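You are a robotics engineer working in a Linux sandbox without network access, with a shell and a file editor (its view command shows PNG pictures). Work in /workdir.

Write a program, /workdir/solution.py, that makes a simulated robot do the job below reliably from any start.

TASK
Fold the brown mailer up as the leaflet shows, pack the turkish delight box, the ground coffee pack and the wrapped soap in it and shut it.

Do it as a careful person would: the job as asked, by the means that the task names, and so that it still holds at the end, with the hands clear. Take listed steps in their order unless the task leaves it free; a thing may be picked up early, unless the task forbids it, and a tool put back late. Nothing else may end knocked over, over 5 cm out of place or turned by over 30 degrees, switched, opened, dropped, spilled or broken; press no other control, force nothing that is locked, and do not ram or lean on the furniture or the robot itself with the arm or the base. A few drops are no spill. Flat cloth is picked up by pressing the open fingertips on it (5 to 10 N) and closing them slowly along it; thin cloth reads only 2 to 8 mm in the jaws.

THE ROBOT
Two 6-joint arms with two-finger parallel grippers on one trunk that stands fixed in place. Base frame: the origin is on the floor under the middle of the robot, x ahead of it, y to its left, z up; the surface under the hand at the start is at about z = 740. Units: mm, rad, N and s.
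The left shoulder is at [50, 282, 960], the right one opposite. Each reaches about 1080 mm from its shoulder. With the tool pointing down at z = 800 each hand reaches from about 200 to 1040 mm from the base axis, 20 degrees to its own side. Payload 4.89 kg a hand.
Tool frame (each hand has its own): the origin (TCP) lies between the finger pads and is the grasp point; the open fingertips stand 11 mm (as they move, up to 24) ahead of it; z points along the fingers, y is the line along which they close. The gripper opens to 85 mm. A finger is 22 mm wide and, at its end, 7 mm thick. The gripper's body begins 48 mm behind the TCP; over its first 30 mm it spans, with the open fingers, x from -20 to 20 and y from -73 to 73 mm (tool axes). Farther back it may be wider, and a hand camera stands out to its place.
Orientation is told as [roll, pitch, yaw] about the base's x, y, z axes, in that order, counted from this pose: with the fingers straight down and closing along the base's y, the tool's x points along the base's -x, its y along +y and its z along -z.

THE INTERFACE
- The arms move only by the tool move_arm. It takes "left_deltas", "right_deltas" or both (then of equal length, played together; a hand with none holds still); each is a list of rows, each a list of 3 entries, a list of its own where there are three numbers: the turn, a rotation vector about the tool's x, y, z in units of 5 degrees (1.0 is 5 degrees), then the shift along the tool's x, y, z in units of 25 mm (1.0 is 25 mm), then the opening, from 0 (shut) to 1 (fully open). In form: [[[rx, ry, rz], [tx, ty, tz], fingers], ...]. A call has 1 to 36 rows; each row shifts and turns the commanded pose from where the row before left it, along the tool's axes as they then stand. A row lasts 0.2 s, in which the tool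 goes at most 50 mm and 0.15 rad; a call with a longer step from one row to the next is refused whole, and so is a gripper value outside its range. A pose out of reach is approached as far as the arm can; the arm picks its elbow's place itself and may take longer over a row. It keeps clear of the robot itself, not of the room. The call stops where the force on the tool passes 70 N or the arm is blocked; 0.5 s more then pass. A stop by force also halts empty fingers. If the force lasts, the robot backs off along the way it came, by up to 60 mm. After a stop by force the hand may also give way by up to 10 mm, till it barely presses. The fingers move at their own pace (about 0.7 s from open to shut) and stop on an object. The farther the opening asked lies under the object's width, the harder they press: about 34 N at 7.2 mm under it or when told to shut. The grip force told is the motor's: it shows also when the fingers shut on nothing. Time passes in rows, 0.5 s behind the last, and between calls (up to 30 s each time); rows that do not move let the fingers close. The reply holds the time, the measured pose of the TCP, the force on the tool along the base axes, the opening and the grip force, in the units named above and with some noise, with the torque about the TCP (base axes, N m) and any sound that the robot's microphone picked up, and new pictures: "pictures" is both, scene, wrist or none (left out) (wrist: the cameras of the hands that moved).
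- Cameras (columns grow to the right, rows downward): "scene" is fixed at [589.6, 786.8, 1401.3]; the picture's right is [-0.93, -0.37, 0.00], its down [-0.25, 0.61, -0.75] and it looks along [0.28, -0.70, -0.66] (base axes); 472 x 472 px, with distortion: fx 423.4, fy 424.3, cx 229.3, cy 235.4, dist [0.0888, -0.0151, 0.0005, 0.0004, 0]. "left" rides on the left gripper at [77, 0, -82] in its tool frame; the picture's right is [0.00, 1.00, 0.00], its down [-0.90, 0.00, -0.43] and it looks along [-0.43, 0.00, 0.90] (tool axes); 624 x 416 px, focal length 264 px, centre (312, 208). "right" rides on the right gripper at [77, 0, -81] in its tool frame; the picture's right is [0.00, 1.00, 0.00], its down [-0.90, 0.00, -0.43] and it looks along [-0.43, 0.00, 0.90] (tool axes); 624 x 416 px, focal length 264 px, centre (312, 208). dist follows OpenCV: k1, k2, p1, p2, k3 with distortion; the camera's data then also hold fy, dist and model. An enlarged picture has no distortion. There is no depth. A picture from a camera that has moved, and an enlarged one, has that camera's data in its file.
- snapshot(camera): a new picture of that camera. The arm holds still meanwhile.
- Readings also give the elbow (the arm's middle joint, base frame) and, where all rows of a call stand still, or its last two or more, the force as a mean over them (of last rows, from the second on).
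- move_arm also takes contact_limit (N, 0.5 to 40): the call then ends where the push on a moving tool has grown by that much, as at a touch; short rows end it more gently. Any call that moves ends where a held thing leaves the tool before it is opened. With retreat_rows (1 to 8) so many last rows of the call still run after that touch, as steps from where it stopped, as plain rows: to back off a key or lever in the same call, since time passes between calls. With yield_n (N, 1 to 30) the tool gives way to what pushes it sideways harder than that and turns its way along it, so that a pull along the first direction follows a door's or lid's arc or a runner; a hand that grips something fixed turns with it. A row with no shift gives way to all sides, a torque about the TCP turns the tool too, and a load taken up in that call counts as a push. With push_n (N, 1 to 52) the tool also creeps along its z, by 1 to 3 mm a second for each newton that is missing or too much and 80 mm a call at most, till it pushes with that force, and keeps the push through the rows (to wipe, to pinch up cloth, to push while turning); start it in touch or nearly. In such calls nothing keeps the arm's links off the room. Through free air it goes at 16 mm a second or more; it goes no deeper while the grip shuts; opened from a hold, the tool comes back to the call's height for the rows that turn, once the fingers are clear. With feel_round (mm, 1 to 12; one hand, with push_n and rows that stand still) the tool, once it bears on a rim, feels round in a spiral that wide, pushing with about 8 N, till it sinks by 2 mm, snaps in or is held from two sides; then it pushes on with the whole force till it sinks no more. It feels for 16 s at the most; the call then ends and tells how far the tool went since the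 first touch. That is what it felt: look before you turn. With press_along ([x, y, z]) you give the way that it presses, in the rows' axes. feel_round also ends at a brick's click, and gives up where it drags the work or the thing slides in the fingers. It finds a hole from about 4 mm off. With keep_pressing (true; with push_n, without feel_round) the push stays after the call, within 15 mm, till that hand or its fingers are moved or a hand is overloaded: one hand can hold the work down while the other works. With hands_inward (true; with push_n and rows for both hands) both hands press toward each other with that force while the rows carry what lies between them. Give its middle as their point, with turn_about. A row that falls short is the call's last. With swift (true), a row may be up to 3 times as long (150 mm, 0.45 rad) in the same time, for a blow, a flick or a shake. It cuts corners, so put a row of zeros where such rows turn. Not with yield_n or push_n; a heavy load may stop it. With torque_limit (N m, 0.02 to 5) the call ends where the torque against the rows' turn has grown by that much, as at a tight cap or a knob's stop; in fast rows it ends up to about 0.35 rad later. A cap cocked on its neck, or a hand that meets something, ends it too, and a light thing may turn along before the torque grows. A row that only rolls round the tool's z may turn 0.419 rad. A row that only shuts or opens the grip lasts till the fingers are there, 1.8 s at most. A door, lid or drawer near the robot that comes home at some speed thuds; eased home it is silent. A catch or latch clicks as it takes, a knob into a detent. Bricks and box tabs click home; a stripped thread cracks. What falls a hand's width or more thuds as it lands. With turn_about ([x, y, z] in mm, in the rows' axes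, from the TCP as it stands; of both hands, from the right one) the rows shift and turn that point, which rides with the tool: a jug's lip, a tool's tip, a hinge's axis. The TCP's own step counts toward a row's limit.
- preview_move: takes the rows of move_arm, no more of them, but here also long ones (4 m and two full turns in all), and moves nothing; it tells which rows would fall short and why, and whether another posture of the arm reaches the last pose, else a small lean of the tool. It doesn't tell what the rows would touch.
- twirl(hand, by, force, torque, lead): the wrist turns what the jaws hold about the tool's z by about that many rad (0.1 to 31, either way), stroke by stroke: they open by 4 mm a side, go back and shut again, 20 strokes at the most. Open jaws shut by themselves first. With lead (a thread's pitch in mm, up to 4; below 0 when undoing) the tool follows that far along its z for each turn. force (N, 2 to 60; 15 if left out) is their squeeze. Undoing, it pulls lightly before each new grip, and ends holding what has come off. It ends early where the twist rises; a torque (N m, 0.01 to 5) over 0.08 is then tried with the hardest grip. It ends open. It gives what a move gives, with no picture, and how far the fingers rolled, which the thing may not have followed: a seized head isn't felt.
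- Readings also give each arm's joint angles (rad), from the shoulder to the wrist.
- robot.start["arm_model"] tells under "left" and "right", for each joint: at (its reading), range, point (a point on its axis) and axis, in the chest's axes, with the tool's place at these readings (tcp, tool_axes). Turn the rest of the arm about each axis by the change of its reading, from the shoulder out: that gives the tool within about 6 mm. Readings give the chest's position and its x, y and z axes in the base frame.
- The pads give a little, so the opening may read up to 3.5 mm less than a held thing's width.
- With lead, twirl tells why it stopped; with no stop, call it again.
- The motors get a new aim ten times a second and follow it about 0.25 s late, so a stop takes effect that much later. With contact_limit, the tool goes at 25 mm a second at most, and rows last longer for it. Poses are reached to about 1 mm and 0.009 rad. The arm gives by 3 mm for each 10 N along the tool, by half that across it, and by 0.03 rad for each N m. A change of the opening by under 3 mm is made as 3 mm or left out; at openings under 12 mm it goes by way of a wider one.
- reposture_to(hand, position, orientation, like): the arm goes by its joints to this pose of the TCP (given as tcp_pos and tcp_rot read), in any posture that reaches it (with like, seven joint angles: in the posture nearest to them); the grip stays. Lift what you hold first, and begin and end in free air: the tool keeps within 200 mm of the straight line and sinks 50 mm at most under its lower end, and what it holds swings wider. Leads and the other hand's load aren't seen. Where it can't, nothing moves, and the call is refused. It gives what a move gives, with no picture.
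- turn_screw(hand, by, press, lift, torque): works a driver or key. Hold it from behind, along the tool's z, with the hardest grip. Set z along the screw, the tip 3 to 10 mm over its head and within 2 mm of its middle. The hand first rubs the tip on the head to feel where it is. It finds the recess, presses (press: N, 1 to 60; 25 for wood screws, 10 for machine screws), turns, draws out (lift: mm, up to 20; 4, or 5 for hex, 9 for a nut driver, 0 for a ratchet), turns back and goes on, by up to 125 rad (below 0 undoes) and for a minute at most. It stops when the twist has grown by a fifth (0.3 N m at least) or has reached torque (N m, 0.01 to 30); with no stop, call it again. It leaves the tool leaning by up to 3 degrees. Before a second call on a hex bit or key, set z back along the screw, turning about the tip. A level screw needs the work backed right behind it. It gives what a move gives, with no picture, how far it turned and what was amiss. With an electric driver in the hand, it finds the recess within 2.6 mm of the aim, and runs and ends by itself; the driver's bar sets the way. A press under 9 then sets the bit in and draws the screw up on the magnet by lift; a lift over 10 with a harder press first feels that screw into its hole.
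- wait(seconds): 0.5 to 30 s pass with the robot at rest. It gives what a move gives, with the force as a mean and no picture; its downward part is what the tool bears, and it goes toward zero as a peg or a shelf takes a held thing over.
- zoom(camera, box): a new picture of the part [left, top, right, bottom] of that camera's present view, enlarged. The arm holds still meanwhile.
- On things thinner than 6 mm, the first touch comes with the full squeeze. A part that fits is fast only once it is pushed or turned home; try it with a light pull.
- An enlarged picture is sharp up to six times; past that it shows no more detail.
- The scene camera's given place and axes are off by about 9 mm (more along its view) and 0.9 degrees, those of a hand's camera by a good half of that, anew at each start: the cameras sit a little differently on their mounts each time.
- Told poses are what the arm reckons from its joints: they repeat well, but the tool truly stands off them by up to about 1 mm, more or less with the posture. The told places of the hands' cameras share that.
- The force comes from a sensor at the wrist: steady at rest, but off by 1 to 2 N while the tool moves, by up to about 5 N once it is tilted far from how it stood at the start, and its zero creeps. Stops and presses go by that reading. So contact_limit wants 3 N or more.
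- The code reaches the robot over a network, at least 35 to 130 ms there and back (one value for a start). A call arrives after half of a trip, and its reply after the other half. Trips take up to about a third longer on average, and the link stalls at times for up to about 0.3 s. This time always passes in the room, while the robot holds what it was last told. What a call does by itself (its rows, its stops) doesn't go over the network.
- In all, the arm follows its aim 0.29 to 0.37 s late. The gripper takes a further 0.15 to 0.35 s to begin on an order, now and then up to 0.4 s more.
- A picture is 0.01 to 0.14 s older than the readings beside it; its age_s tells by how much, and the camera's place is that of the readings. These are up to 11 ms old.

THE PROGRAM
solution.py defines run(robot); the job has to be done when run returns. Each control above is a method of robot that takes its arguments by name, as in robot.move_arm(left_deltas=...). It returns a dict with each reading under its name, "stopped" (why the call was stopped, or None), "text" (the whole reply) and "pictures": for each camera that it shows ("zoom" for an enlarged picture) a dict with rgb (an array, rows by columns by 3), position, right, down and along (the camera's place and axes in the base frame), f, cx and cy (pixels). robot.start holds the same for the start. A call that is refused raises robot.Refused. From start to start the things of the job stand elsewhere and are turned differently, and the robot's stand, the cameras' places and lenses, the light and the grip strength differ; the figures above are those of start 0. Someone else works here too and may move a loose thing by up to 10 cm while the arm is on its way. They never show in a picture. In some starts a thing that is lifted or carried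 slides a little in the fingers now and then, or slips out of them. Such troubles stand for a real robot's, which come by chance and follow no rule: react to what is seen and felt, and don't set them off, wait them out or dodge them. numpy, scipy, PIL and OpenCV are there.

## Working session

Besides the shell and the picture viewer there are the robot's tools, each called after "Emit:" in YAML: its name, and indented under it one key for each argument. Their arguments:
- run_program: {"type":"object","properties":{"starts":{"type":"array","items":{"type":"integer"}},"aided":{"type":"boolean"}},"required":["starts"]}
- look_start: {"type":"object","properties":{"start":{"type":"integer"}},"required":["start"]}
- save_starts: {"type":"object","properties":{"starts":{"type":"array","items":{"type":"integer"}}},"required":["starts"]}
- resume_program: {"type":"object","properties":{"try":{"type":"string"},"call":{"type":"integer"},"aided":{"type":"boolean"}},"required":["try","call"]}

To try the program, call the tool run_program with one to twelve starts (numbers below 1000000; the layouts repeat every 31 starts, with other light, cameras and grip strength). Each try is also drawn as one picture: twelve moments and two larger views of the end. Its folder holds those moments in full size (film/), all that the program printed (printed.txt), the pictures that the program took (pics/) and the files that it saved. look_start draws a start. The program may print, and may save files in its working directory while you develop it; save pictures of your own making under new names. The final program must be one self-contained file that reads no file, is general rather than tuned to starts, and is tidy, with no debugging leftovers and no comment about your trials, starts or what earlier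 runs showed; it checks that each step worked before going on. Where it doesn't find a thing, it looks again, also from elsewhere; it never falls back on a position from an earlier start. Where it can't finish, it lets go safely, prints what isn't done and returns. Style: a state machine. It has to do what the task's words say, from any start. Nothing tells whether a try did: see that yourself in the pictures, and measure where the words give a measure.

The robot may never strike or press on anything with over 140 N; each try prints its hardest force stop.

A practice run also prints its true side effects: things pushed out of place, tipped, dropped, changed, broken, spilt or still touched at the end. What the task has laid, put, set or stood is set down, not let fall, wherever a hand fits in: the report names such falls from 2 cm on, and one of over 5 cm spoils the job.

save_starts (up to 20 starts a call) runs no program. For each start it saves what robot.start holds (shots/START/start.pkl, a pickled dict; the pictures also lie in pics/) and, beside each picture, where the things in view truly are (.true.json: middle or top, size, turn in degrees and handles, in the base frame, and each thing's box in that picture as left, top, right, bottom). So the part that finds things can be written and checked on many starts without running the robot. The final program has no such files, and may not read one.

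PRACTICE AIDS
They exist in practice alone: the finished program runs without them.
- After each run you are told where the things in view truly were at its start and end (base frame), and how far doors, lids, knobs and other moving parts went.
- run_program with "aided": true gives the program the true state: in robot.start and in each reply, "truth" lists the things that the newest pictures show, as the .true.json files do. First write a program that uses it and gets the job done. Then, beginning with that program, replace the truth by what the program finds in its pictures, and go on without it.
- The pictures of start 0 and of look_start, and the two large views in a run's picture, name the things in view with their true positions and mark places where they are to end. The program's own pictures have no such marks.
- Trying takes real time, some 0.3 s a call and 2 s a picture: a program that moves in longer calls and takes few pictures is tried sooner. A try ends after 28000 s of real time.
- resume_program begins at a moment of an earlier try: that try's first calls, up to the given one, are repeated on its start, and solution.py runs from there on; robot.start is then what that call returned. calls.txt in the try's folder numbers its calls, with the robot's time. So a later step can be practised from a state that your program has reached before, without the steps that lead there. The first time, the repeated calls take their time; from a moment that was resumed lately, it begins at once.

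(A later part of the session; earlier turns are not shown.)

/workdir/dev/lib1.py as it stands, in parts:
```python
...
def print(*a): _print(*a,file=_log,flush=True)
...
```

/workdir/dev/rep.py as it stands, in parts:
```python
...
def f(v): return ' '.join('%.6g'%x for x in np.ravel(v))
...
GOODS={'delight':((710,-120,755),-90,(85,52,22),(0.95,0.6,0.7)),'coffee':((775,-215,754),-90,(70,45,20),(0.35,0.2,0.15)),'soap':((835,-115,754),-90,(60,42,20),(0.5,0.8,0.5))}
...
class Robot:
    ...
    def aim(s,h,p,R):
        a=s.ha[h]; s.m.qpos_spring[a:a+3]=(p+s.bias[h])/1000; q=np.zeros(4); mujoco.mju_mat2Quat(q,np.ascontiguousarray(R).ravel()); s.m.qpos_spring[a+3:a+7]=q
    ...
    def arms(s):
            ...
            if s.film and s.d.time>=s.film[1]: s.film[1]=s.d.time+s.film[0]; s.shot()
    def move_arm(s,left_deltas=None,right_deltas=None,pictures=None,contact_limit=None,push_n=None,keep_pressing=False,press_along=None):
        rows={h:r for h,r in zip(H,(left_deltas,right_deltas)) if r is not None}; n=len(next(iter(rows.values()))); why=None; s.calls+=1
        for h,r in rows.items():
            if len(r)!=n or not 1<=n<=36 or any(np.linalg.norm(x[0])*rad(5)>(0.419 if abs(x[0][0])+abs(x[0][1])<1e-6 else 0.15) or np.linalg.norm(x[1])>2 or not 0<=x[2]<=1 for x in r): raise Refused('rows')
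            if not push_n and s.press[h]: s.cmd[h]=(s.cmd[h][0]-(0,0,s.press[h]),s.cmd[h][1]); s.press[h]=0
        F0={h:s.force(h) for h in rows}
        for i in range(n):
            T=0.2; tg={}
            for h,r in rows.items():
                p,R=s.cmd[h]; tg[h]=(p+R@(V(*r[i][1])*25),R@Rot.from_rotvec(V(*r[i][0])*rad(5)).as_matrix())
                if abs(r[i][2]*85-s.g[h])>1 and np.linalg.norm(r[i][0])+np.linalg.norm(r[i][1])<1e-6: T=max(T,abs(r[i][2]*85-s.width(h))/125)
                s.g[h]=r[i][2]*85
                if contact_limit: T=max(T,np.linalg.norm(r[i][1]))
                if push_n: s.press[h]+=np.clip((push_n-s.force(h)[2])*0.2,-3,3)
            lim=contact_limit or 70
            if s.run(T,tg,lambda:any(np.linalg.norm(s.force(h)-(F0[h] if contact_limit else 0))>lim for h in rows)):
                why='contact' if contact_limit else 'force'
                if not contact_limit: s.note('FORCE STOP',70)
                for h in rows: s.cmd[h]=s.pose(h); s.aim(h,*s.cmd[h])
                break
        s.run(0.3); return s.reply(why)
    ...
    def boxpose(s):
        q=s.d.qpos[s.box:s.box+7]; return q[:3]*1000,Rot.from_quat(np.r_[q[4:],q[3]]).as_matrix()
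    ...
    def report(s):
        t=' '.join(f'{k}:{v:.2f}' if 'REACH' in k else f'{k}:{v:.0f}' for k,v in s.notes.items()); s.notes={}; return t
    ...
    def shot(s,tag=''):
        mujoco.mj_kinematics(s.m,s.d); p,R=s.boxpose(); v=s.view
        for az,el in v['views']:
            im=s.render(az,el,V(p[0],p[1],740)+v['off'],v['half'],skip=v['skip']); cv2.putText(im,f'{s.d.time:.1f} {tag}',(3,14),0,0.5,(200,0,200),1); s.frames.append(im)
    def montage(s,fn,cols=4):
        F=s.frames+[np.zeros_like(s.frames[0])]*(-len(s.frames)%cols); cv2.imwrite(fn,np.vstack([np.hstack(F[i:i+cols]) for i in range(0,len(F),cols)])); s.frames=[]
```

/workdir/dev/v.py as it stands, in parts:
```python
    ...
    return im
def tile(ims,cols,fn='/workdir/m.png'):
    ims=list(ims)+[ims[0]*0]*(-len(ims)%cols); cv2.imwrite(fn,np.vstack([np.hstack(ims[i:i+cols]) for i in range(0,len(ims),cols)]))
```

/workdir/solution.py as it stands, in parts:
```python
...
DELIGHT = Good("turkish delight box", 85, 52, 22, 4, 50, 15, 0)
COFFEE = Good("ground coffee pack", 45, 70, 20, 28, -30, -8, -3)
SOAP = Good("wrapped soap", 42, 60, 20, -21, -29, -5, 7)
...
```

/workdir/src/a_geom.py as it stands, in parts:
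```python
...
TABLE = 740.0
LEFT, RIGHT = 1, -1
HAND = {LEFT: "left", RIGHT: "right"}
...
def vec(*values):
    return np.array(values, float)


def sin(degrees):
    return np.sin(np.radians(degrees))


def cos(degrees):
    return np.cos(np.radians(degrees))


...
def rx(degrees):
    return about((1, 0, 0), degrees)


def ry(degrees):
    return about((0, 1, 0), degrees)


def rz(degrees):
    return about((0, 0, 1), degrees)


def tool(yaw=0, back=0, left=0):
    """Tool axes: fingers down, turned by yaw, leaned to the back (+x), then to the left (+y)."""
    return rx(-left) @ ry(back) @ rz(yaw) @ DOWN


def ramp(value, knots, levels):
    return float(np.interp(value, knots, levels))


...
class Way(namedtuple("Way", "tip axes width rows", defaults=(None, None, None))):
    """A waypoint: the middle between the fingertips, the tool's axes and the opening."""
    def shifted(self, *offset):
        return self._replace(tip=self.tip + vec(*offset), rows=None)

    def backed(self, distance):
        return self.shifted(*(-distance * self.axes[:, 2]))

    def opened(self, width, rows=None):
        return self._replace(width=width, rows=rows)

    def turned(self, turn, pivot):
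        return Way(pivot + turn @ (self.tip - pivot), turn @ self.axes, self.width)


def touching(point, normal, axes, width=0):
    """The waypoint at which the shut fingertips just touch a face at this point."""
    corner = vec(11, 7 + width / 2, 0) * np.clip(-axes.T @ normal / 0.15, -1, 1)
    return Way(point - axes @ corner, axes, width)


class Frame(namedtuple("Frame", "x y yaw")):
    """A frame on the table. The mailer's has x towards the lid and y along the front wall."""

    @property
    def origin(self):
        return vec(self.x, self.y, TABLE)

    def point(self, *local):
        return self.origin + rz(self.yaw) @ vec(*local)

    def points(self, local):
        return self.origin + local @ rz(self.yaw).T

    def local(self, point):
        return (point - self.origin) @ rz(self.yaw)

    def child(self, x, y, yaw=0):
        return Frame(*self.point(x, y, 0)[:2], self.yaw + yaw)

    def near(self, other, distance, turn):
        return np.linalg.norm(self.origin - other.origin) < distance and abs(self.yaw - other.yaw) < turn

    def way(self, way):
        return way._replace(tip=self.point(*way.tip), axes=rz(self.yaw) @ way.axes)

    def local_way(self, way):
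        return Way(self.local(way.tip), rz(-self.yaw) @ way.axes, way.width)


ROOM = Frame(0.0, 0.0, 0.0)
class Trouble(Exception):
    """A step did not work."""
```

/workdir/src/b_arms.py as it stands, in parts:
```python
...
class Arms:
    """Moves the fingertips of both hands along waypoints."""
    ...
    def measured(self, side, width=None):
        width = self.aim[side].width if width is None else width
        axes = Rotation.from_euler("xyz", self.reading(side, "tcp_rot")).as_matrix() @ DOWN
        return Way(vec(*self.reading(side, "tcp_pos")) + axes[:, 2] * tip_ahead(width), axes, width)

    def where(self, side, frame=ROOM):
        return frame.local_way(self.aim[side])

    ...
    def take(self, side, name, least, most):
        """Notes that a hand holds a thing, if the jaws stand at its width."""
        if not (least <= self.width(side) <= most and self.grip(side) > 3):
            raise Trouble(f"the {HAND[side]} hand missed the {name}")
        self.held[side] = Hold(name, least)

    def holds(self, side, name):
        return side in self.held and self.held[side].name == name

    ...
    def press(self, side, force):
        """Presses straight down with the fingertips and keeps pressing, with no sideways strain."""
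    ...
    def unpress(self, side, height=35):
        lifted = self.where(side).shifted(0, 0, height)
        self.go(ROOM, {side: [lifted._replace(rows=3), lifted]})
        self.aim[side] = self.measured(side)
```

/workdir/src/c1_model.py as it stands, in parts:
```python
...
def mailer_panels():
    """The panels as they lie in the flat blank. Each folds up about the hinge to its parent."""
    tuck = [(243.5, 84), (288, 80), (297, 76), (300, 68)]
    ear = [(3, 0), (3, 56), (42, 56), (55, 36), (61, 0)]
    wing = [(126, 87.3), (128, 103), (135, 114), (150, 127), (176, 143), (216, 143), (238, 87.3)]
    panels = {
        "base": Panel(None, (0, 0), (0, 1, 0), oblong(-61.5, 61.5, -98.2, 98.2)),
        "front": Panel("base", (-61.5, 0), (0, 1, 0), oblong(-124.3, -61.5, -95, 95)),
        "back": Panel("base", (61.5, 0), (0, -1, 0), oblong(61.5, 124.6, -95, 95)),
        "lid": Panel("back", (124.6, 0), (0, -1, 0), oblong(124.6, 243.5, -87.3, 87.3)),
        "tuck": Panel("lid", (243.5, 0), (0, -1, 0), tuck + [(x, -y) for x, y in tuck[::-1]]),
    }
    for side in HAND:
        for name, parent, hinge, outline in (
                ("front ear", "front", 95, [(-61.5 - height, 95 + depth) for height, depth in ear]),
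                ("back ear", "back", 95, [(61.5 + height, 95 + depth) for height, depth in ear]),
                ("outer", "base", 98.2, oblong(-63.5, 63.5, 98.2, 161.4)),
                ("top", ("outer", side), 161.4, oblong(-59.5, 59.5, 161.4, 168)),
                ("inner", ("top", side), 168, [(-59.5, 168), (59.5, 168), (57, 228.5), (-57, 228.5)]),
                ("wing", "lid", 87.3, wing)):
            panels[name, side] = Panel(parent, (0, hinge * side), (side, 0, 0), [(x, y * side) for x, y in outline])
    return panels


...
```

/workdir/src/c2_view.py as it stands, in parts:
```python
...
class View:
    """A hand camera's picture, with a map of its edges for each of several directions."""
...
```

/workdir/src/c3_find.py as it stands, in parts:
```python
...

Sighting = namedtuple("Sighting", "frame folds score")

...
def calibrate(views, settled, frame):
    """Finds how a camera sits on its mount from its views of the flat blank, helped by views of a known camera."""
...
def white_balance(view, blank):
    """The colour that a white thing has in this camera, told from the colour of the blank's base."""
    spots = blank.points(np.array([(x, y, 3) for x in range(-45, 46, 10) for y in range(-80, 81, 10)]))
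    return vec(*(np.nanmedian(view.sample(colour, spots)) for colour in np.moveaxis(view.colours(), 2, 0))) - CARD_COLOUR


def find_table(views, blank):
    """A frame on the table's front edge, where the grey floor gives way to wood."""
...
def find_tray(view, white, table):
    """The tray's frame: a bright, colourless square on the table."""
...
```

```bash
cd /workdir; cp src/d_job.py dev/d_job_old.py; cat > src/d_job.py <<'E'

# ---------------------------------------------------------------- the moves, in the mailer's frame

FRONT, BACK = -1, 1
EAR = {FRONT: "front ear", BACK: "back ear"}
LID_HINGE = vec(63, 0, 64.5)
FLAT_GRIP = Way(vec(-95, -15, 1.5), ry(-90) @ tool(90, 0, -35), 0)
FLAT_READY = Way(vec(-170, -130, 150), tool(45, -30, -15), 40)
Berth = namedtuple("Berth", "x y roll pitch")
BERTHS = {DELIGHT: Berth(4, 50, 15, 0), COFFEE: Berth(28, -30, -8, -3), SOAP: Berth(-21, -29, -5, 7)}


def parked(side):
    return Way(vec(-50, 200 * side, 175), tool(0, -10, 25 * side), 85)


def lookout(side):
    return Way(vec(-38, 70 * side, 225), tool(0, -10, 12 * side), 85)


def wall_grip(side):
    return Way(vec(-61.5, 42 * side, 27), tool(-90 * side, 0, 28 * side), 0)


def wing_grip(side, wing, lid):
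    grip = Way(LID_HINGE + vec(0, 122 * side, 70), tool(-90 * side, 0, 30 * side), 0)
    return grip.turned(rz(wing * side), LID_HINGE + vec(0, 87.3 * side, 0)).turned(ry(-lid), LID_HINGE)


def wall_push(end, angle, radius, y, axes):
    """The fingertips on the outer face of the front or the back wall."""
    along, normal = vec(end * cos(angle), 0, sin(angle)), vec(end * sin(angle), 0, -cos(angle))
    return touching(vec(end * 61.5, y, 1.5) + radius * along + 1.5 * normal, normal, axes)


def inner_face(side, outer, inner):
    """The point that is pushed on the inner wall, by the directions of the outer and the inner wall."""
    top = min(outer + 90, inner)
    y, z = (vec(98.2, 1.5) + 63.2 * vec(cos(outer), sin(outer)) + 6.6 * vec(cos(top), sin(top))
            + 46 * vec(cos(inner), sin(inner)) + 1.5 * vec(sin(inner), -cos(inner)))
    return vec(0, y * side, z)


def straddle(lid, tuck, on_lid, on_tuck, wider=0):
    """One fingertip on the lid and one on the tuck flap, so far from the crease between them."""
    back = LID_HINGE + ry(-lid) @ vec(1.5, -5, 118.9 - on_lid)
    front = LID_HINGE + ry(-lid) @ (vec(0, -5, 118.9) + ry(-tuck) @ vec(1.5, 0, on_tuck))
    turn = ry(np.degrees(np.arctan2(front[2] - back[2], back[0] - front[0])))
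    return Way((back + front) / 2 + turn @ vec(wider / 2, 9, 5), turn @ tool(90, 0, -32), np.linalg.norm(back - front) + wider)


class Moves:
    """What the hands do to the mailer, which stands in the frame `box`."""

    def __init__(self, robot):
        self.arms = Arms(robot)
        self.box = None

    def go(self, paths, **options):
        return self.arms.go(self.box, paths, **options)

    def here(self, side):
        return self.arms.where(side, self.box)

    def park(self, *sides):
        paths = {side: [parked(side)] for side in sides if np.linalg.norm(self.here(side).tip - parked(side).tip) > 12}
        if paths:
            self.go(paths)

    def pinch(self, side, name, way, opening):
        """Takes a panel between the pads, and the mailer lines up with them."""
        ready = way.opened(opening)
        self.go({side: [ready.backed(75), ready.backed(45)]})
        if self.go({side: [ready]}, step=5, contact_limit=12):
            raise Trouble(f"the fingers met something on their way to the {name}")
        self.go({side: [way.opened(8, 4), way.opened(0), way.opened(0, 2)]})
        self.arms.take(side, name, 1.2, 5)

    def let_go(self, side):
        if self.arms.held.pop(side, None):
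            way = self.here(side).opened(36, 2)
            self.go({side: [way, way.opened(36).backed(60), way.shifted(0, 110 * side, 110)]})
        self.park(side)

    def drag(self, goal):
        """Slides the blank with two fingertips. They slip a little, so they go somewhat too far."""
        down = Way(vec(15, 0, -2), tool(0, -10), 85)
        shift, turn = 1.15 * (self.box.local(goal.point(*down.tip)) - down.tip), 1.15 * (goal.yaw - self.box.yaw)
        end = down.turned(rz(turn), down.tip).shifted(*shift)
        rows = int(max(np.linalg.norm(shift) / 10, abs(turn) / 4)) + 1
        self.go({LEFT: [down.shifted(0, 0, 35), down.shifted(0, 0, 10), down._replace(rows=2)]})
        self.go({LEFT: [end._replace(rows=rows), end.shifted(0, 0, 12), end.shifted(0, 0, 22), end.shifted(0, 0, 60)]})

    def slide(self, side, goal):
        """Brings the held mailer to another place."""
        grip, self.box = self.here(side), goal
        self.go({side: [grip]}, step=12)

    def bend_back_wall(self):
        """Lifts the base by the front wall while the left hand pins the back wall down."""
        def swing(angles):
            self.go({RIGHT: [grip.turned(ry(angle), vec(61.5, 0, 1.5)) for angle in angles]})
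        grip = self.here(RIGHT)
        pin = touching(vec(108, 55, 3), vec(0, 0, 1), tool(-90, 18, 10))
        self.go({LEFT: [pin.shifted(0, 0, 80), pin.shifted(0, 0, 8), pin.shifted(0, 0, -3.5)._replace(rows=3)]})
        swing([*range(7, 85, 7), *range(77, 34, -7)])
        self.go({LEFT: [pin.shifted(0, 0, 25), pin.shifted(0, 170, 60)]})
        swing(range(28, -1, -7))

    def flatten(self, side, end, y, axes):
        """Presses a wall over as far as it goes, so that it springs back to upright."""
        low = wall_push(end, 160, 54, y, axes)
        for height in (11, 7, 3):
            low = low._replace(tip=vec(*low.tip[:2], height))
            self.go({side: [low._replace(rows=4), low._replace(rows=10)]})
            if self.box.local(self.arms.measured(side).tip)[2] < 22:
                break
        self.go({side: [wall_push(end, 140, 56, y, axes)._replace(rows=3)]})

    def push_back_wall(self):
        def arc(angle, radius=120, y=118):
            axes = tool(0, ramp(angle, (30, 90), (-15, 8)), ramp(y, (10, 118), (8, ramp(angle, (90, 135), (60, 30)))))
            return wall_push(BACK, angle, radius, y, axes)
        inward = [arc(135, 120, 60), arc(138, 105, 10), arc(140, 56, 10)]
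        self.go({LEFT: [Way(vec(30, 215, 140), arc(17).axes, 0), arc(17).shifted(-30, 50, 50), arc(17).shifted(-10, 45, 0), arc(17)]})
        self.go({LEFT: [arc(angle) for angle in range(27, 136, 9)] + inward})
        self.flatten(LEFT, BACK, 10, inward[-1].axes)
        self.go({LEFT: inward[1::-1] + [arc(angle) for angle in range(135, 89, -15)] + [arc(90).shifted(0, 90, 0)]})

    def hold_side_down(self):
        way = touching(vec(8, 196, 4), vec(0, 0, 1), tool(-90, 0, 20))._replace(width=70)
        self.go({LEFT: [way.shifted(0, 0, 70), way.shifted(0, 0, 12), way._replace(rows=2)]})
        self.arms.press(LEFT, 32)

    def bend_front_wall(self):
        grip = self.here(RIGHT)
        swing = [grip.turned(ry(angle), vec(-61.5, 0, 1.5)) for angle in [*range(8, 105, 8), *range(96, 55, -8)]]
        self.go({RIGHT: swing})
        del self.arms.held[RIGHT]
        self.go({RIGHT: [swing[-1].opened(30, 2), swing[-1].opened(30).backed(55)]})

    def push_front_wall(self):
        def arc(angle):
            return wall_push(FRONT, angle, ramp(angle, (90, 140), (48, 56)), -25, tool(90, ramp(angle, (60, 140), (-60, -16)), -22))
        self.go({RIGHT: [arc(25).backed(30), arc(35)] + [arc(angle) for angle in range(50, 141, 10)]})
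        self.flatten(RIGHT, FRONT, -25, arc(140).axes)
        self.go({RIGHT: [arc(angle) for angle in range(125, 79, -15)] + [arc(80).shifted(-10, 0, 60)]})

    def push_ear(self, side, end):
        def arc(angle):
            along, normal = vec(-end * sin(angle), side * cos(angle), 0), vec(end * cos(angle), side * sin(angle), 0)
            if end == BACK:
                height, axes = 20, tool(0, ramp(angle, (20, 70), (0, -14)), 53 * side)
            else:
                height, axes = 28, tool(0, ramp(angle, (90, 160), (-15, -4)), side * ramp(angle, (90, 160), (25, 10)))
            way = touching(vec(end * 61.5, 95 * side, 0) + 41 * along + 1.5 * normal, normal, axes)
            return way._replace(tip=vec(*way.tip[:2], height))
        start = arc(0).shifted(58 * end, -6 * side, 0)
        self.go({side: [start.backed(85), start]})
        self.go({side: [arc(angle) for angle in range(0, 166, 15)] + [arc(165)._replace(rows=2)]})
        self.go({side: [arc(150).backed(5), arc(140).backed(40), arc(135).backed(150)]})

    def curl_side(self, side):
        """The other hand tips the mailer so that a finger gets under the side, lifts it and curls it over the ears."""
        def curl(outer, inner, lean, width, pad):
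            axes = tool(0, -15, lean * side)
            return Way(inner_face(side, outer, inner) + side * axes[:, 1] * (width / 2 + pad), axes, width)
        grip = self.here(-side)
        tilted = [grip.turned(rx(angle * side), vec(0, -99 * side, 0)) for angle in (7, 14)]
        under = Way(vec(0, 205 * side, 36), tool(0, -15, 50 * side), 0)
        self.go({-side: tilted, side: [under.shifted(0, 60 * side, 60), under.shifted(0, 45 * side, 4)]})
        self.go({side: [under]})
        self.go({-side: [tilted[0], grip], side: [curl(26, 26, 50, 0, 7)]})
        self.go({side: [curl(40, 40, 48, 0, 7), curl(60, 60, 45, 0, 7), curl(78, 80, 42, 0, 7), curl(90, 105, 40, 20, 7),
                        curl(90, 130, 36, 50, 7), curl(90, 155, 32, 64, 4), curl(90, 172, 30, 62, 0)]}, step=20)

    def lock_side(self, side):
        """Squeezes the inner wall to the outer one. The inner finger rises, so that the tabs ride over the floor."""
        def clamp(inner):
            lean = ramp(inner, (195, 243, 270), (30, -6, 2))
            axes, point = tool(0, -15, lean * side), inner_face(side, 90, inner)
            point[2] = max(point[2], ramp(inner, (243, 270), (24, 26)))
            width = (100 - abs(point[1])) / cos(lean)
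            return Way(point + side * axes[:, 1] * width / 2, axes, width, 2)
        for angles in ((185, 200, 215, 225, 235, 243), (250, 257), (263, 270)):
            self.go({side: [clamp(inner) for inner in angles]})
        self.go({side: [clamp(270).opened(0, 2)]})
        thickness = self.arms.width(side)
        self.go({side: [clamp(270).opened(30, 2), clamp(270).opened(30).backed(60)]})
        if not 6 < thickness < 12:
            raise Trouble(f"the {HAND[side]} inner wall does not lie against the outer one")

    def seat_side(self, side):
        """Presses on the wall's top, so that the tabs click into their slots."""
        top = touching(vec(0, 94 * side, 66), vec(0, 0, 1), tool(0, -15))
        pressed = top.shifted(0, 0, -13)
        self.go({side: [top.shifted(0, 0, 12)._replace(rows=3), top, pressed._replace(rows=5), pressed._replace(rows=3)]})
        self.go({side: [top.shifted(0, 0, 25), top.shifted(-40, 90 * side, 70)]})

    def push_tuck(self):
        def arc(angle):
            turn = ry(3 - angle)
            point = LID_HINGE + ry(3) @ vec(0, -68, 118.9) + turn @ vec(1.5, 0, 44)
            return touching(point, turn @ vec(1, 0, 0), tool(0, ramp(angle, (0, 120), (8, -12)), 20))
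        start = arc(0).shifted(25, 0, 0)
        self.go({LEFT: [Way(vec(0, 150, 280), start.axes, 0), start.shifted(0, 0, 55), start]})
        self.go({LEFT: [arc(angle) for angle in range(0, 121, 12)], RIGHT: [wing_grip(RIGHT, 8, -3)]})
        self.go({LEFT: [arc(angle) for angle in range(105, 59, -15)] + [arc(60).shifted(-10, 0, 35), arc(60).shifted(-10, 190, 35)]})

    def enter_wings(self, wings):
        """Both hands turn the wings in, from these angles, and tip the lid till the wings are between the side walls."""
        self.go({side: [wing_grip(side, angle, -3) for angle in np.linspace(wings[side], 96, 13)] for side in HAND})
        self.go({side: [wing_grip(side, 96, angle) for angle in range(0, 46, 5)] for side in HAND})

    def leave_wing(self, side):
        last = wing_grip(side, 88, 45)
        del self.arms.held[side]
        self.go({side: [last, last.opened(24, 2), last.opened(24).backed(55), Way(vec(-80, 190 * side, 170), tool(0, -30, 15 * side), 24)]})

    def take_lid(self):
        """The right hand takes the lid over, so that it cannot spring back and draw the wings out."""
        first = straddle(43, 62, 22, 37, 20)
        self.leave_wing(RIGHT)
        self.go({RIGHT: [first.shifted(-10, -130, 45), first.shifted(0, 0, 35), first.shifted(0, 0, 14)]})
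        self.go({RIGHT: [first, straddle(44, 66, 22, 37)]}, step=10)
        self.leave_wing(LEFT)

    def press_lid(self):
        """With the left hand behind the box, the right bends the tuck flap in and brings the lid down."""
        def push(lid, slope, width):
            back = LID_HINGE + ry(-lid) @ vec(1.5, -5, 71)
            return Way(back + ry(slope) @ vec(-width / 2, 9, 5), ry(slope) @ tool(90, 0, -32), width)
        stop = Way(vec(72.5, 15, 36), tool(0, 28, 20), 85)
        self.go({LEFT: [Way(vec(50, 200, 90), stop.axes, 85), stop.shifted(14, 150, 10), stop.shifted(12, 0, 3), stop]})
        for path in ([straddle(47, 75, 24, 37), straddle(54, 80, 32, 36)],
                     [straddle(54, 95, 42, 34), straddle(54, 105, 46, 33), straddle(54, 113, 48, 32)],
                     [straddle(62, 112, 48, 32), straddle(70, 106, 48, 32)],
                     [push(70, -12, 62), push(71, -5, 75), push(74, 2, 75), push(93, 2, 75)]):
            if self.go({RIGHT: path}, step=5, contact_limit=18):
                break
        end = self.here(RIGHT)
        self.go({RIGHT: [end.shifted(-5, 0, 50), end.shifted(0, -150, 120)],
                 LEFT: [stop.shifted(12, 0, 5), stop.shifted(14, 150, 10), Way(vec(50, 200, 90), stop.axes, 85)]})
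E
cat > src/e_states.py <<'E'

# ---------------------------------------------------------------- the job

class State(Enum):
    SURVEY = "finding the mailer and the goods"
    RAISE_BACK = "creasing the back wall"
    STAND_BACK = "standing the back wall up"
    STAND_FRONT = "standing the front wall up"
    FOLD_EARS = "folding the ears in"
    ROLL_SIDES = "rolling the side walls over the ears"
    PACK = "packing the goods"
    CREASE_TUCK = "creasing the tuck flap"
    SHUT = "shutting the lid"
    DONE = "nothing"


class Job(Moves):
    """Each state does one step, checks it and names the next state. A step that fails is tried again."""

    TRIES = 4
    SEEN = 0.09

    def __init__(self, robot):
        super().__init__(robot)
        self.robot = robot
        self.mounts = {side: np.zeros(6) for side in HAND}
        self.white = self.table = self.tray = None
        self.folds = {}
        self.locked, self.packed = [], []
        self.carried = None

    def run(self):
        state, failures = State.SURVEY, 0
        while state is not State.DONE:
            try:
                state, failures = getattr(self, state.name.lower())(), 0
            except (Trouble, self.robot.Refused) as trouble:
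                failures += 1
                print(f"Trouble in {state.value}: {trouble}")
                self.withdraw()
                if failures == self.TRIES:
                    steps = list(State)
                    print("Not done:", "; ".join(step.value for step in steps[steps.index(state):-1]))
                    return
        print("The mailer is folded, packed and shut.")

    # ---- looking

    def view(self, side, frame=None, way=None):
        if way is not None:
            self.arms.go(frame, {side: [way, way]})
        return View(self.robot.snapshot(camera=HAND[side])["pictures"][HAND[side]], self.mounts[side])

    def sight(self, view, unsure):
        for reach, turn in ((12, 5), (130, 40)):
            sighting = find_mailer(view, self.box, self.folds, unsure, reach, turn)
            if sighting.score > self.SEEN:
                return sighting
        return None

    def look(self, side, unsure=()):
        """Finds the mailer anew, and measures the creases that are unsure."""
        spot = lookout(side)
        for way in (spot, spot, spot.shifted(-40, 40 * side, 90), spot):
            sighting = self.sight(self.view(side, self.box, way), dict(unsure))
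            if sighting:
                stayed = sighting.frame.near(self.box, 40, 15)
                self.box, self.folds = sighting.frame, sighting.folds
                if stayed:
                    return
        raise Trouble("the mailer is not to be seen")

    def check(self, name, least):
        if self.folds[name] < least:
            raise Trouble(f"the crease {name} stands at only {self.folds[name]:.0f} degrees")

    def floor_at(self, point):
        """The height of what a good lies on at this point, or None off the table and in the box."""
        x, y, _ = self.table.local(point)
        if not 0 < x < 450 or np.abs(self.box.local(point)[:2] / (70, 105)).max() < 1 or abs(y - self.tray.y) > 400:
            return None
        return TRAY_FLOOR if np.abs(self.tray.local(point)[:2]).max() < TRAY_HALF else 0

    def good_in(self, view, good):
        score, frame = find_good(view, self.white, good, self.floor_at)
        return frame._replace(yaw=(frame.yaw + 70) % 180 - 70) if score > self.SEEN else None

    # ---- places and holds

    def spot(self, depth, clearance, least):
        """A place so deep on the table and so far to the left of the tray."""
        tray_edge = self.table.local(self.tray.origin)[1] + TRAY_HALF * (cos(self.tray.yaw) + abs(sin(self.tray.yaw)))
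        return self.table.child(depth, max(tray_edge + clearance, least))

    def folding_spot(self):
        return self.spot(62, 245, 235)

    def packing_spot(self):
        return self.spot(66, 165, 130)

    def hold(self, side, name, grip, opening, spot):
        """Takes the mailer by the front wall, sees that the grip sits right, and brings the mailer to the spot."""
        self.pinch(side, name, grip, opening)
        self.look(-side)
        if np.linalg.norm(self.here(side).tip - grip.tip) > 12:
            raise Trouble(f"the grip on the {name} is askew")
        if not self.box.near(spot, 6, 1.5):
            self.slide(side, spot)

    def hold_blank(self):
        """Slides the flat front wall over the table's edge, where the right hand can take it."""
        if self.arms.holds(RIGHT, "blank"):
            return
        spot = self.folding_spot()
        self.arms.go(spot, {RIGHT: [parked(RIGHT).shifted(-60, -90, 30)]})
        for _ in range(7):
            self.look(LEFT)
            x, y, _ = spot.local(self.box.origin)
            if -12 < x < 5 and -10 < y < 20 and abs(self.box.yaw - spot.yaw) < 7:
                self.go({RIGHT: [FLAT_READY]})
                return self.hold(RIGHT, "blank", FLAT_GRIP, 40, spot)
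            self.drag(spot.child(-3, 3))
            self.box = spot
        raise Trouble("the blank does not follow the fingers")

    def hold_box(self, side, spot):
        if not self.arms.holds(side, "front wall"):
            self.let_go(-side)
            self.look(side)
            self.hold(side, "front wall", wall_grip(side), 50, spot)

    def place_box(self):
        if not self.box.near(self.packing_spot(), 8, 4):
            self.hold_box(RIGHT, self.packing_spot())
        self.let_go(RIGHT)
        self.park(LEFT)

    def hold_wing(self, side):
        if not self.arms.holds(side, "wing"):
            self.go({side: [Way(vec(10, 190 * side, 215), tool(-45 * side, 0, 20 * side), 50)]})
            self.pinch(side, "wing", wing_grip(side, self.folds.get(("wing", side), 0), self.folds.get("lid", 0) - 3), 80)

    def withdraw(self):
        """Sets down what is carried, lets go and takes both hands clear."""
        for step, side in ((self.put_back, RIGHT), (self.back_off, RIGHT), (self.back_off, LEFT), (self.park, RIGHT), (self.park, LEFT)):
            try:
                if self.table:
                    step(side)
            except (Trouble, self.robot.Refused) as trouble:
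                print("Trouble in withdrawing:", trouble)

    def put_back(self, side):
        carried, self.carried = self.carried, None
        if carried and self.arms.held.get(side):
            high = TABLE + 115 - self.arms.aim[side].tip[2]
            self.arms.go(ROOM, {side: [self.arms.where(side).shifted(0, 0, high), carried.shifted(0, 0, 105), carried.shifted(0, 0, 20)]})
            self.arms.go(ROOM, {side: [carried]}, step=4, contact_limit=6)

    def back_off(self, side):
        self.arms.held.pop(side, None)
        way = self.here(side)
        if way.tip[2] < 170:
            way = way.opened(min(85, self.arms.width(side) + 12 * (self.arms.width(side) > 1)), 3)
            self.go({side: [way, way.backed(80), way.backed(80).shifted(0, 30 * side, 70)]})
            self.arms.aim[side] = self.arms.measured(side)

    # ---- the states

    def survey(self):
        self.arms.go(ROOM, {RIGHT: [Way(vec(560, -300, 260), tool(), 85)]})
        for y, height in ((260, 280), (420, 340), (60, 340)):
            view = self.view(LEFT, ROOM, Way(vec(630, y, height), tool(0, -5), 85))
            sighting = find_mailer(view, Frame(770, y, 0), {}, {}, 170, 60)
            if sighting.score > self.SEEN:
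                break
        else:
            raise Trouble("the mailer is not to be seen")
        blank = sighting.frame._replace(yaw=0)
        lefts = [self.view(LEFT, blank, lookout(LEFT).turned(rz(yaw), vec(45, 70, 0)).shifted(0, y, rise))
                 for yaw, y, rise in ((55, -60, -30), (0, -40, 0), (-60, -40, 50))]
        self.arms.go(blank, {LEFT: [parked(LEFT).shifted(-30, 40, 60)]})
        rights = [self.view(RIGHT, blank, way) for way in (Way(vec(-50, -130, 235), tool(0, -12, -20), 85), Way(vec(10, -150, 215), tool(55, -12, -18), 85))]
        left, frame, _ = calibrate(lefts, [], sighting.frame)
        right, self.box, score = calibrate(rights, lefts, frame)
        if score < self.SEEN:
            raise Trouble("the views of the blank do not agree")
        self.mounts = {LEFT: left, RIGHT: right}
        self.white = white_balance(rights[0], self.box)
        table = find_table(lefts, self.box)
        if not table:
            raise Trouble("the table's edge is not to be seen")
        for y in (-160, -300, -30):
            self.tray = find_tray(self.view(RIGHT, table, Way(vec(150, y, 250), tool(0, -8), 85)), self.white, table)
            if self.tray:
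                self.table = table
                return State.RAISE_BACK
        raise Trouble("the tray is not to be seen")

    def raise_back(self):
        self.hold_blank()
        self.bend_back_wall()
        self.park(LEFT)
        self.folds["back"] = 30
        self.look(LEFT, {"back": (0, 60)})
        self.check("back", 20)
        return State.STAND_BACK

    def stand_back(self):
        self.hold_blank()
        self.park(LEFT)
        self.push_back_wall()
        self.park(LEFT)
        self.folds.update({"back": 94, (EAR[BACK], LEFT): -37, (EAR[BACK], RIGHT): -37})
        self.look(LEFT, {"back": (40, 110)})
        self.check("back", 85)
        return State.STAND_FRONT

    def stand_front(self):
        flat = self.folds.get("front", 0) < 25
        if flat:
            self.hold_blank()
        else:
            self.look(LEFT, {"front": (25, 110)})
            self.go({RIGHT: [FLAT_READY]})
        self.park(LEFT)
        self.hold_side_down()
        if flat:
            self.bend_front_wall()
            self.folds["front"] = 50
        self.push_front_wall()
        self.arms.unpress(LEFT)
        self.park(LEFT, RIGHT)
        self.folds.update({"front": 92, (EAR[FRONT], LEFT): -37, (EAR[FRONT], RIGHT): -37})
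        self.look(LEFT, {"front": (30, 110), "back": (80, 104)})
        self.park(LEFT)
        self.check("front", 82)
        return State.FOLD_EARS

    def open_ears(self, side):
        return [end for end in EAR if self.folds[EAR[end], side] < 68]

    def fold_ears(self):
        side = LEFT if self.open_ears(LEFT) else RIGHT
        self.hold_box(-side, self.folding_spot())
        for end in self.open_ears(side):
            self.park(side)
            self.push_ear(side, end)
            self.folds[EAR[end], side] = 85
        self.look(side, {"back": (70, 100), **{(name, side): (-45, 105) for name in EAR.values()}})
        if self.open_ears(side):
            raise Trouble(f"an ear on the {HAND[side]} stands out")
        return State.FOLD_EARS if self.open_ears(RIGHT) else State.ROLL_SIDES

    def roll_sides(self):
        side = LEFT if self.locked else RIGHT
        self.hold_box(-side, self.folding_spot())
        self.park(side)
        self.curl_side(side)
        self.lock_side(side)
        self.seat_side(side)
        self.folds.update({(name, side): 90 for name in ("outer", "top", "inner", *EAR.values())})
        self.look(side, {"back": (76, 96), ("outer", side): (50, 94)})
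        self.check(("outer", side), 85)
        self.locked.append(side)
        return State.PACK if len(self.locked) == 2 else State.ROLL_SIDES

    def pack(self):
        good = GOODS[len(self.packed)]
        self.place_box()
        self.pick(good)
        self.lay(good)
        self.look(RIGHT)
        self.packed.append(good)
        return State.CREASE_TUCK if len(self.packed) == len(GOODS) else State.PACK

    def pick(self, good):
        middle = self.table.local(self.tray.origin)[1]
        for y, height in ((middle, 250), (middle - 120, 290), (middle + 120, 290)):
            lying = self.good_in(self.view(RIGHT, self.table, Way(vec(150, y, height), tool(0, -8), 85)), good)
            if lying:
                break
        else:
            raise Trouble(f"the {good.name} is not to be seen")
        for _ in range(3):
            ready = Way(vec(0, 0, self.floor_at(lying.origin) + 8), tool(0, -15), min(85, good.span + 22))
            before, lying = lying, self.good_in(self.view(RIGHT, lying, ready.opened(85).shifted(0, 0, 60)), good)
            if not lying or lying.near(before, 15, 15):
                break
        if not lying or not lying.near(before, 15, 15):
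            raise Trouble(f"the {good.name} is no longer where it was")
        self.arms.go(lying, {RIGHT: [ready.shifted(0, 0, 25)]})
        if self.arms.go(lying, {RIGHT: [ready]}, step=5, contact_limit=6):
            raise Trouble(f"the fingers met something on their way to the {good.name}")
        grip = ready.opened(good.span - 4)
        self.arms.go(lying, {RIGHT: [grip._replace(rows=2), grip._replace(rows=2)]})
        self.arms.take(RIGHT, good.name, good.span - 2.8, good.span + 3)
        self.carried = self.arms.where(RIGHT)
        self.arms.go(lying, {RIGHT: [grip.shifted(0, 0, 35)]})

    def lay(self, good):
        """Sets a good on the box's floor. It goes in tilted, so that the hand clears the walls."""
        berth = BERTHS[good]
        grip = Way(vec(0, 0, 8), tool(0, -15), good.span - 4)
        corner = (abs(sin(berth.roll)) * good.span + abs(sin(berth.pitch)) * good.depth) / 2
        laid = grip.turned(rx(berth.roll) @ ry(berth.pitch), vec(0, 0, 0)).shifted(berth.x, berth.y, 3 + corner)
        self.go({RIGHT: [Way(vec(-15, -245, 105), grip.axes, grip.width)]})
        self.view(RIGHT)
        self.view(LEFT)
        self.go({RIGHT: [laid.shifted(-12, -12 * np.sign(berth.y), 85), laid.shifted(0, -3 * np.sign(berth.y), 30), laid.shifted(0, 0, 12)]})
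        self.go({RIGHT: [laid.shifted(0, 0, -1)]}, step=4, contact_limit=6)
        self.carried = None
        del self.arms.held[RIGHT]
        free = self.here(RIGHT).opened(good.span + 7)
        self.go({RIGHT: [free._replace(rows=4), free._replace(rows=2), free.backed(30), free.backed(110)]})

    def crease_tuck(self):
        self.place_box()
        self.hold_wing(RIGHT)
        self.push_tuck()
        self.folds.update({"tuck": 60, "lid": -3, ("wing", RIGHT): 8})
        self.look(LEFT, {"tuck": (0, 90)})
        self.check("tuck", 45)
        return State.SHUT

    def shut(self):
        self.hold_wing(RIGHT)
        self.hold_wing(LEFT)
        self.enter_wings({side: self.folds.get(("wing", side), 0) for side in HAND})
        self.take_lid()
        self.press_lid()
        self.park(LEFT, RIGHT)
        self.folds.update({"lid": 90, "tuck": 89, ("wing", LEFT): 89, ("wing", RIGHT): 89})
        self.look(LEFT, {"lid": (10, 94)})
        self.park(LEFT)
        self.check("lid", 86)
        return State.DONE


def run(robot):
    Job(robot).run()
E
cat > dev/harness.py <<'E'
"""Runs the program's states in the replica, with the truth (plus noise) in place of vision."""
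import sys,time,pickle,os,glob; sys.path.insert(0,'/workdir/dev')
import rep, numpy as np
np.set_printoptions(precision=1,suppress=True,linewidth=200)
def load():
    G={}
    for p in sorted(glob.glob('/workdir/src/*.py')): exec(compile(open(p).read(),os.path.basename(p)[:-3],'exec'),G)
    return G
def moved(dx,dy,turn=0):
    c,s=np.cos(np.radians(turn)),np.sin(np.radians(turn))
    return {k:((770+dx+c*(p[0]-770)-s*(p[1]+165),-165+dy+s*(p[0]-770)+c*(p[1]+165),p[2]),y+turn,z,col) for k,(p,y,z,col) in rep.GOODS.items()}
LAY={'nom':dict(c=(751,225),th=36,edge=575,tray=(770,-165)),'far':dict(c=(802,314),th=-7,edge=675,tray=(870,-65),goods=moved(100,100)),
     'rot':dict(c=(760,156),th=29,edge=625,tray=(782,-224),goods=moved(12,-59,90))}
CODE={'FW':'front','BW':'back','LID':'lid','TF':'tuck',**{s+a:(b,n) for s,n in(('L',1),('R',-1)) for a,b in dict(FE='front ear',BE='back ear',OW='outer',WT='top',IW='inner',LW='wing').items()}}
KEEP=('box','folds','locked','packed','carried','table','tray')
def make(lay='nom',load_from=None,noise=0,seed=0,verbose=True,**kw):
    G=load(); r=rep.Robot(**{**LAY[lay],**kw},seed=seed); F=G['Frame']; rng=np.random.default_rng(seed)
    if load_from: r.load(f'/tmp/st_{lay}_{load_from}.pkl')
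    j=G['Job'](r); A=j.arms
    for sd,h in G['HAND'].items(): A.aim[sd]=A.measured(sd,r.g[h])
    def frame():
        p,R=r.boxpose(); e=rng.normal(0,1,3)*noise
        return F(p[0]+e[0],p[1]+e[1],np.degrees(np.arctan2(R[1,0],R[0,0]))+0.4*e[2])
    def view(side,fr=None,way=None):
        if way is not None: A.go(fr,{side:[way,way]})
    def find_mailer(view,guess,folds,unsure,*a):
        an={CODE[k]:v for k,v in r.angles().items()}; return G['Sighting'](frame(),{**folds,**{k:an[k] for k in unsure}},1)
    def find_good(view,white,g,floor_at):
        n=[k for k in r.goods if k in g.name][0]; a=r.m.joint(n).qposadr[0]; q=r.d.qpos[a:a+7]; yaw=np.degrees(2*np.arctan2(q[6],q[3]))+(0 if n=='delight' else 90)
        er=rng.normal(0,1,3)*noise; f=F(q[0]*1000+er[0],q[1]*1000+er[1],yaw+er[2])
        return (1,f) if floor_at(f.origin) is not None else (0,None)
    j.view=view
    G.update(find_mailer=find_mailer,find_good=find_good,calibrate=lambda *a:(np.zeros(6),frame(),1),white_balance=lambda *a:0,find_table=lambda *a:F(r.edge,0,0),find_tray=lambda *a:F(*LAY[lay]['tray'],0))
    def goods():
        p,R=r.boxpose(); out=[]
        for n in r.goods:
            a=r.m.joint(n).qposadr[0]; q=r.d.qpos[a:a+7]; out.append(f"{n}{R.T@(q[:3]*1000-p)} {np.degrees(2*np.arctan2(q[6],q[3])):.0f}")
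        print(*out)
    j.goods=goods
    def save(name):
        r.save(f'/tmp/st_{lay}_{name}.pkl')
        open(f'/tmp/st_{lay}_{name}.txt','w').write(repr({**{k:getattr(j,k) for k in KEEP},'held':A.held}))
    j.save=save
    if load_from:
        D=eval(open(f'/tmp/st_{lay}_{load_from}.txt').read(),{**G,'array':np.array}); A.held=D.pop('held'); j.__dict__.update(D)
    go=A.go
    def go2(*a,**k):
        try: return go(*a,**k)
        finally:
            fr=sys._getframe(1)
            while fr.f_code.co_name in('go','go2','view'): fr=fr.f_back
            rp=r.report()
            if verbose==2 or (verbose and rp): print(f'{r.d.time:5.1f} {fr.f_code.co_name}:{fr.f_lineno} {r.state() if verbose==2 else ""} | {rp}')
    A.go=go2
    return G,r,j
E
cat > dev/s.py <<'E'
"""usage: s.py layout from|- state[=savename],... [key=value ...]"""
from harness import *
lay,frm,stages=sys.argv[1:4]; o=dict(film=0,views=((215,25),),half=330,off=(40,0,70),cols=6,noise=0,seed=0,skip=('arm0','arm1','arm2'),kw=dict(mu_c=0.3),t0=0,save=1,v=1)
for a in sys.argv[4:]: k,v=a.split('=',1); o[k]=eval(v)
ALL='survey raise_back stand_back stand_front fold_ears=earsL fold_ears=earsR roll_sides=sideR roll_sides=sideL pack=p1 pack=p2 pack=p3 crease_tuck shut'.split()
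if stages=='all': stages=','.join(ALL[0 if frm=='-' else [a.split('=')[-1] for a in ALL].index(frm)+1:])
G,r,j=make(lay,None if frm=='-' else frm,noise=o['noise'],seed=o['seed'],verbose=o['v'],**o['kw']); r.view={k:o[k] for k in('views','half','off','skip')}
r.film=[o['film'],r.d.time+o['t0']] if o['film'] else None
try:
    for st in stages.split(','):
        n,*args=st.split('=')[0].split(':'); out=getattr(j,n)(*[eval(a,G) for a in args]); print('==',st,f'{r.d.time:.0f}s',r.state(),out)
        if o['save']: j.save(st.split('=')[-1])
    j.goods()
except G['Trouble'] as e: print('TROUBLE',e,r.state())
finally:
    if o['film']: r.shot('end'); r.montage('/workdir/m.png',o['cols'])
E
cat > dev/f.sh <<'E'
#!/bin/bash
cd /workdir/dev; OMP_NUM_THREADS=1 python3 s.py "$@" 2>&1 | sed 's/[lr].pad[ab]\/\(FW\|.LW\):3[0-9]//g; s/  */ /g; s/ tilt0//' | grep -v '| *$' | cut -c1-260
E
rm /tmp/st_*; (dev/f.sh far - all > /tmp/o0 & dev/f.sh nom - all > /tmp/o1; wait); cat /tmp/o0; echo; grep -E "==|TROUB|Error|REACH|NEAR|ROLL|SING|LOW:" /tmp/o1
```

```text
== survey 17s (802.0,314.0,-0.0) th-7.0 State.RAISE_BACK
 21.9 drag:91 | l.pada/base:11 l.padb/base:11
 24.4 drag:92 | l.pada/base:42 l.padb/base:30
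 39.2 bend_back_wall:105 | l.pada/BW:11
 43.3 swing:102 | l.pada/BW:12
== raise_back 50s (737.0,307.1,0.0) th0.1 BW=35 State.STAND_BACK
 58.0 push_back_wall:126 | l.follb/LLW:4 l.carrierb/LLW:1 l.padb/LLW:4 l.pada/LLW:5 l.pada/LID:13 l.pada/BW:13
 61.1 flatten:115 | l.pada/BW:29 r.drvb/TF:0
 62.0 flatten:118 | l.pada/BW:13 r.drvb/TF:0
 65.3 push_back_wall:128 | l.pada/BW:5 l.pada/LID:5 l.pada/LLW:2
== stand_back 68s (736.4,308.3,-0.0) th0.7 BW=103 LID=4 LBE=-41 RBE=-41 State.STAND_FRONT
 74.0 press:111 | l.pada/LIW:16 l.padb/LIW:16
 78.1 bend_front_wall:138 | l.pada/LIW:16 l.padb/LIW:16
 79.2 bend_front_wall:140 | l.pada/LIW:16 l.padb/LIW:16
 82.7 push_front_wall:145 | l.pada/LIW:16 l.padb/LIW:16 r.padb/FW:9
 85.8 flatten:115 | l.pada/LIW:16 l.padb/LIW:16 r.pada/FW:14
 86.7 flatten:118 | r.pada/FW:4 r.padb/FW:23 l.pada/LIW:16 l.padb/LIW:16
 89.0 push_front_wall:147 | r.padb/FW:2 l.pada/LIW:16 l.padb/LIW:16
 90.1 unpress:121 | l.pada/LIW:11 l.padb/LIW:11
== stand_front 95s (741.2,308.2,-0.0) th2.0 FW=102 BW=102 LID=3 LFE=-41 LBE=-40 RFE=-41 RBE=-40 State.FOLD_EARS
110.9 push_ear:160 | l.pada/LFE:1 l.padb/LFE:1 l.carrierb/LFE:2
112.2 push_ear:161 | l.padb/LFE:2
118.1 push_ear:160 | l.pada/LBE:4 l.padb/LBE:9 l.follb/LFE:1 l.linkb/LFE:0
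119.4 push_ear:161 | l.padb/LBE:1
== fold_ears=earsL 121s (737.1,306.8,-0.0) th-0.1 FW=90 BW=92 LID=3 LFE=88 LBE=88 RFE=-40 RBE=-39 State.FOLD_EARS
139.9 push_ear:160 | r.padb/RFE:1 r.pada/RFE:1 r.carriera/RFE:2
141.2 push_ear:161 | r.pada/RFE:2
147.1 push_ear:160 | r.padb/RBE:1 r.pada/RBE:2 r.folla/RFE:1 r.linka/RFE:0
148.4 push_ear:161 | r.pada/RBE:1
== fold_ears=earsR 150s (737.2,307.0,-0.0) th0.0 FW=90 BW=92 LID=3 LFE=86 LBE=87 RFE=87 RBE=89 State.ROLL_SIDES
153.4 curl_side:172 | r.folla/RIW:22
154.1 curl_side:173 | r.folla/RIW:4 r.carriera/RIW:1
156.8 curl_side:174 | r.carriera/RIW:29 r.pada/RIW:8 r.folla/RIW:4
159.5 lock_side:186 | r.pada/RIW:2 r.padb/ROW:2
160.6 lock_side:186 | r.padb/ROW:12 r.pada/RIW:16
161.7 lock_side:186 | r.padb/ROW:15 r.pada/RIW:22
162.4 lock_side:187 | r.padb/ROW:30 r.pada/RIW:39
163.5 lock_side:189 | r.padb/ROW:10 r.pada/RIW:18
166.2 seat_side:197 | r.pada/RWT:12 r.padb/RWT:31
167.3 seat_side:198 | r.pada/RWT:0 r.padb/RWT:11
== roll_sides=sideR 169s (737.0,309.7,0.9) th-0.1 FW=90 BW=91 LID=3 LFE=85 LBE=86 LOW=2 RFE=90 RBE=90 ROW=90 RWT=93 RIW=87 RLW=7 State.ROLL_SIDES
185.0 curl_side:172 | l.follb/LIW:12
185.7 curl_side:173 | l.follb/LIW:5 l.carrierb/LIW:1
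188.4 curl_side:174 | l.carrierb/LIW:21 l.padb/LIW:7 l.pada/LOW:2
191.1 lock_side:186 | l.pada/LOW:8 l.padb/LIW:3
192.2 lock_side:186 | l.pada/LOW:12 l.padb/LIW:11
193.3 lock_side:186 | l.pada/LOW:9 l.padb/LIW:11
194.0 lock_side:187 | l.pada/LOW:33 l.padb/LIW:36
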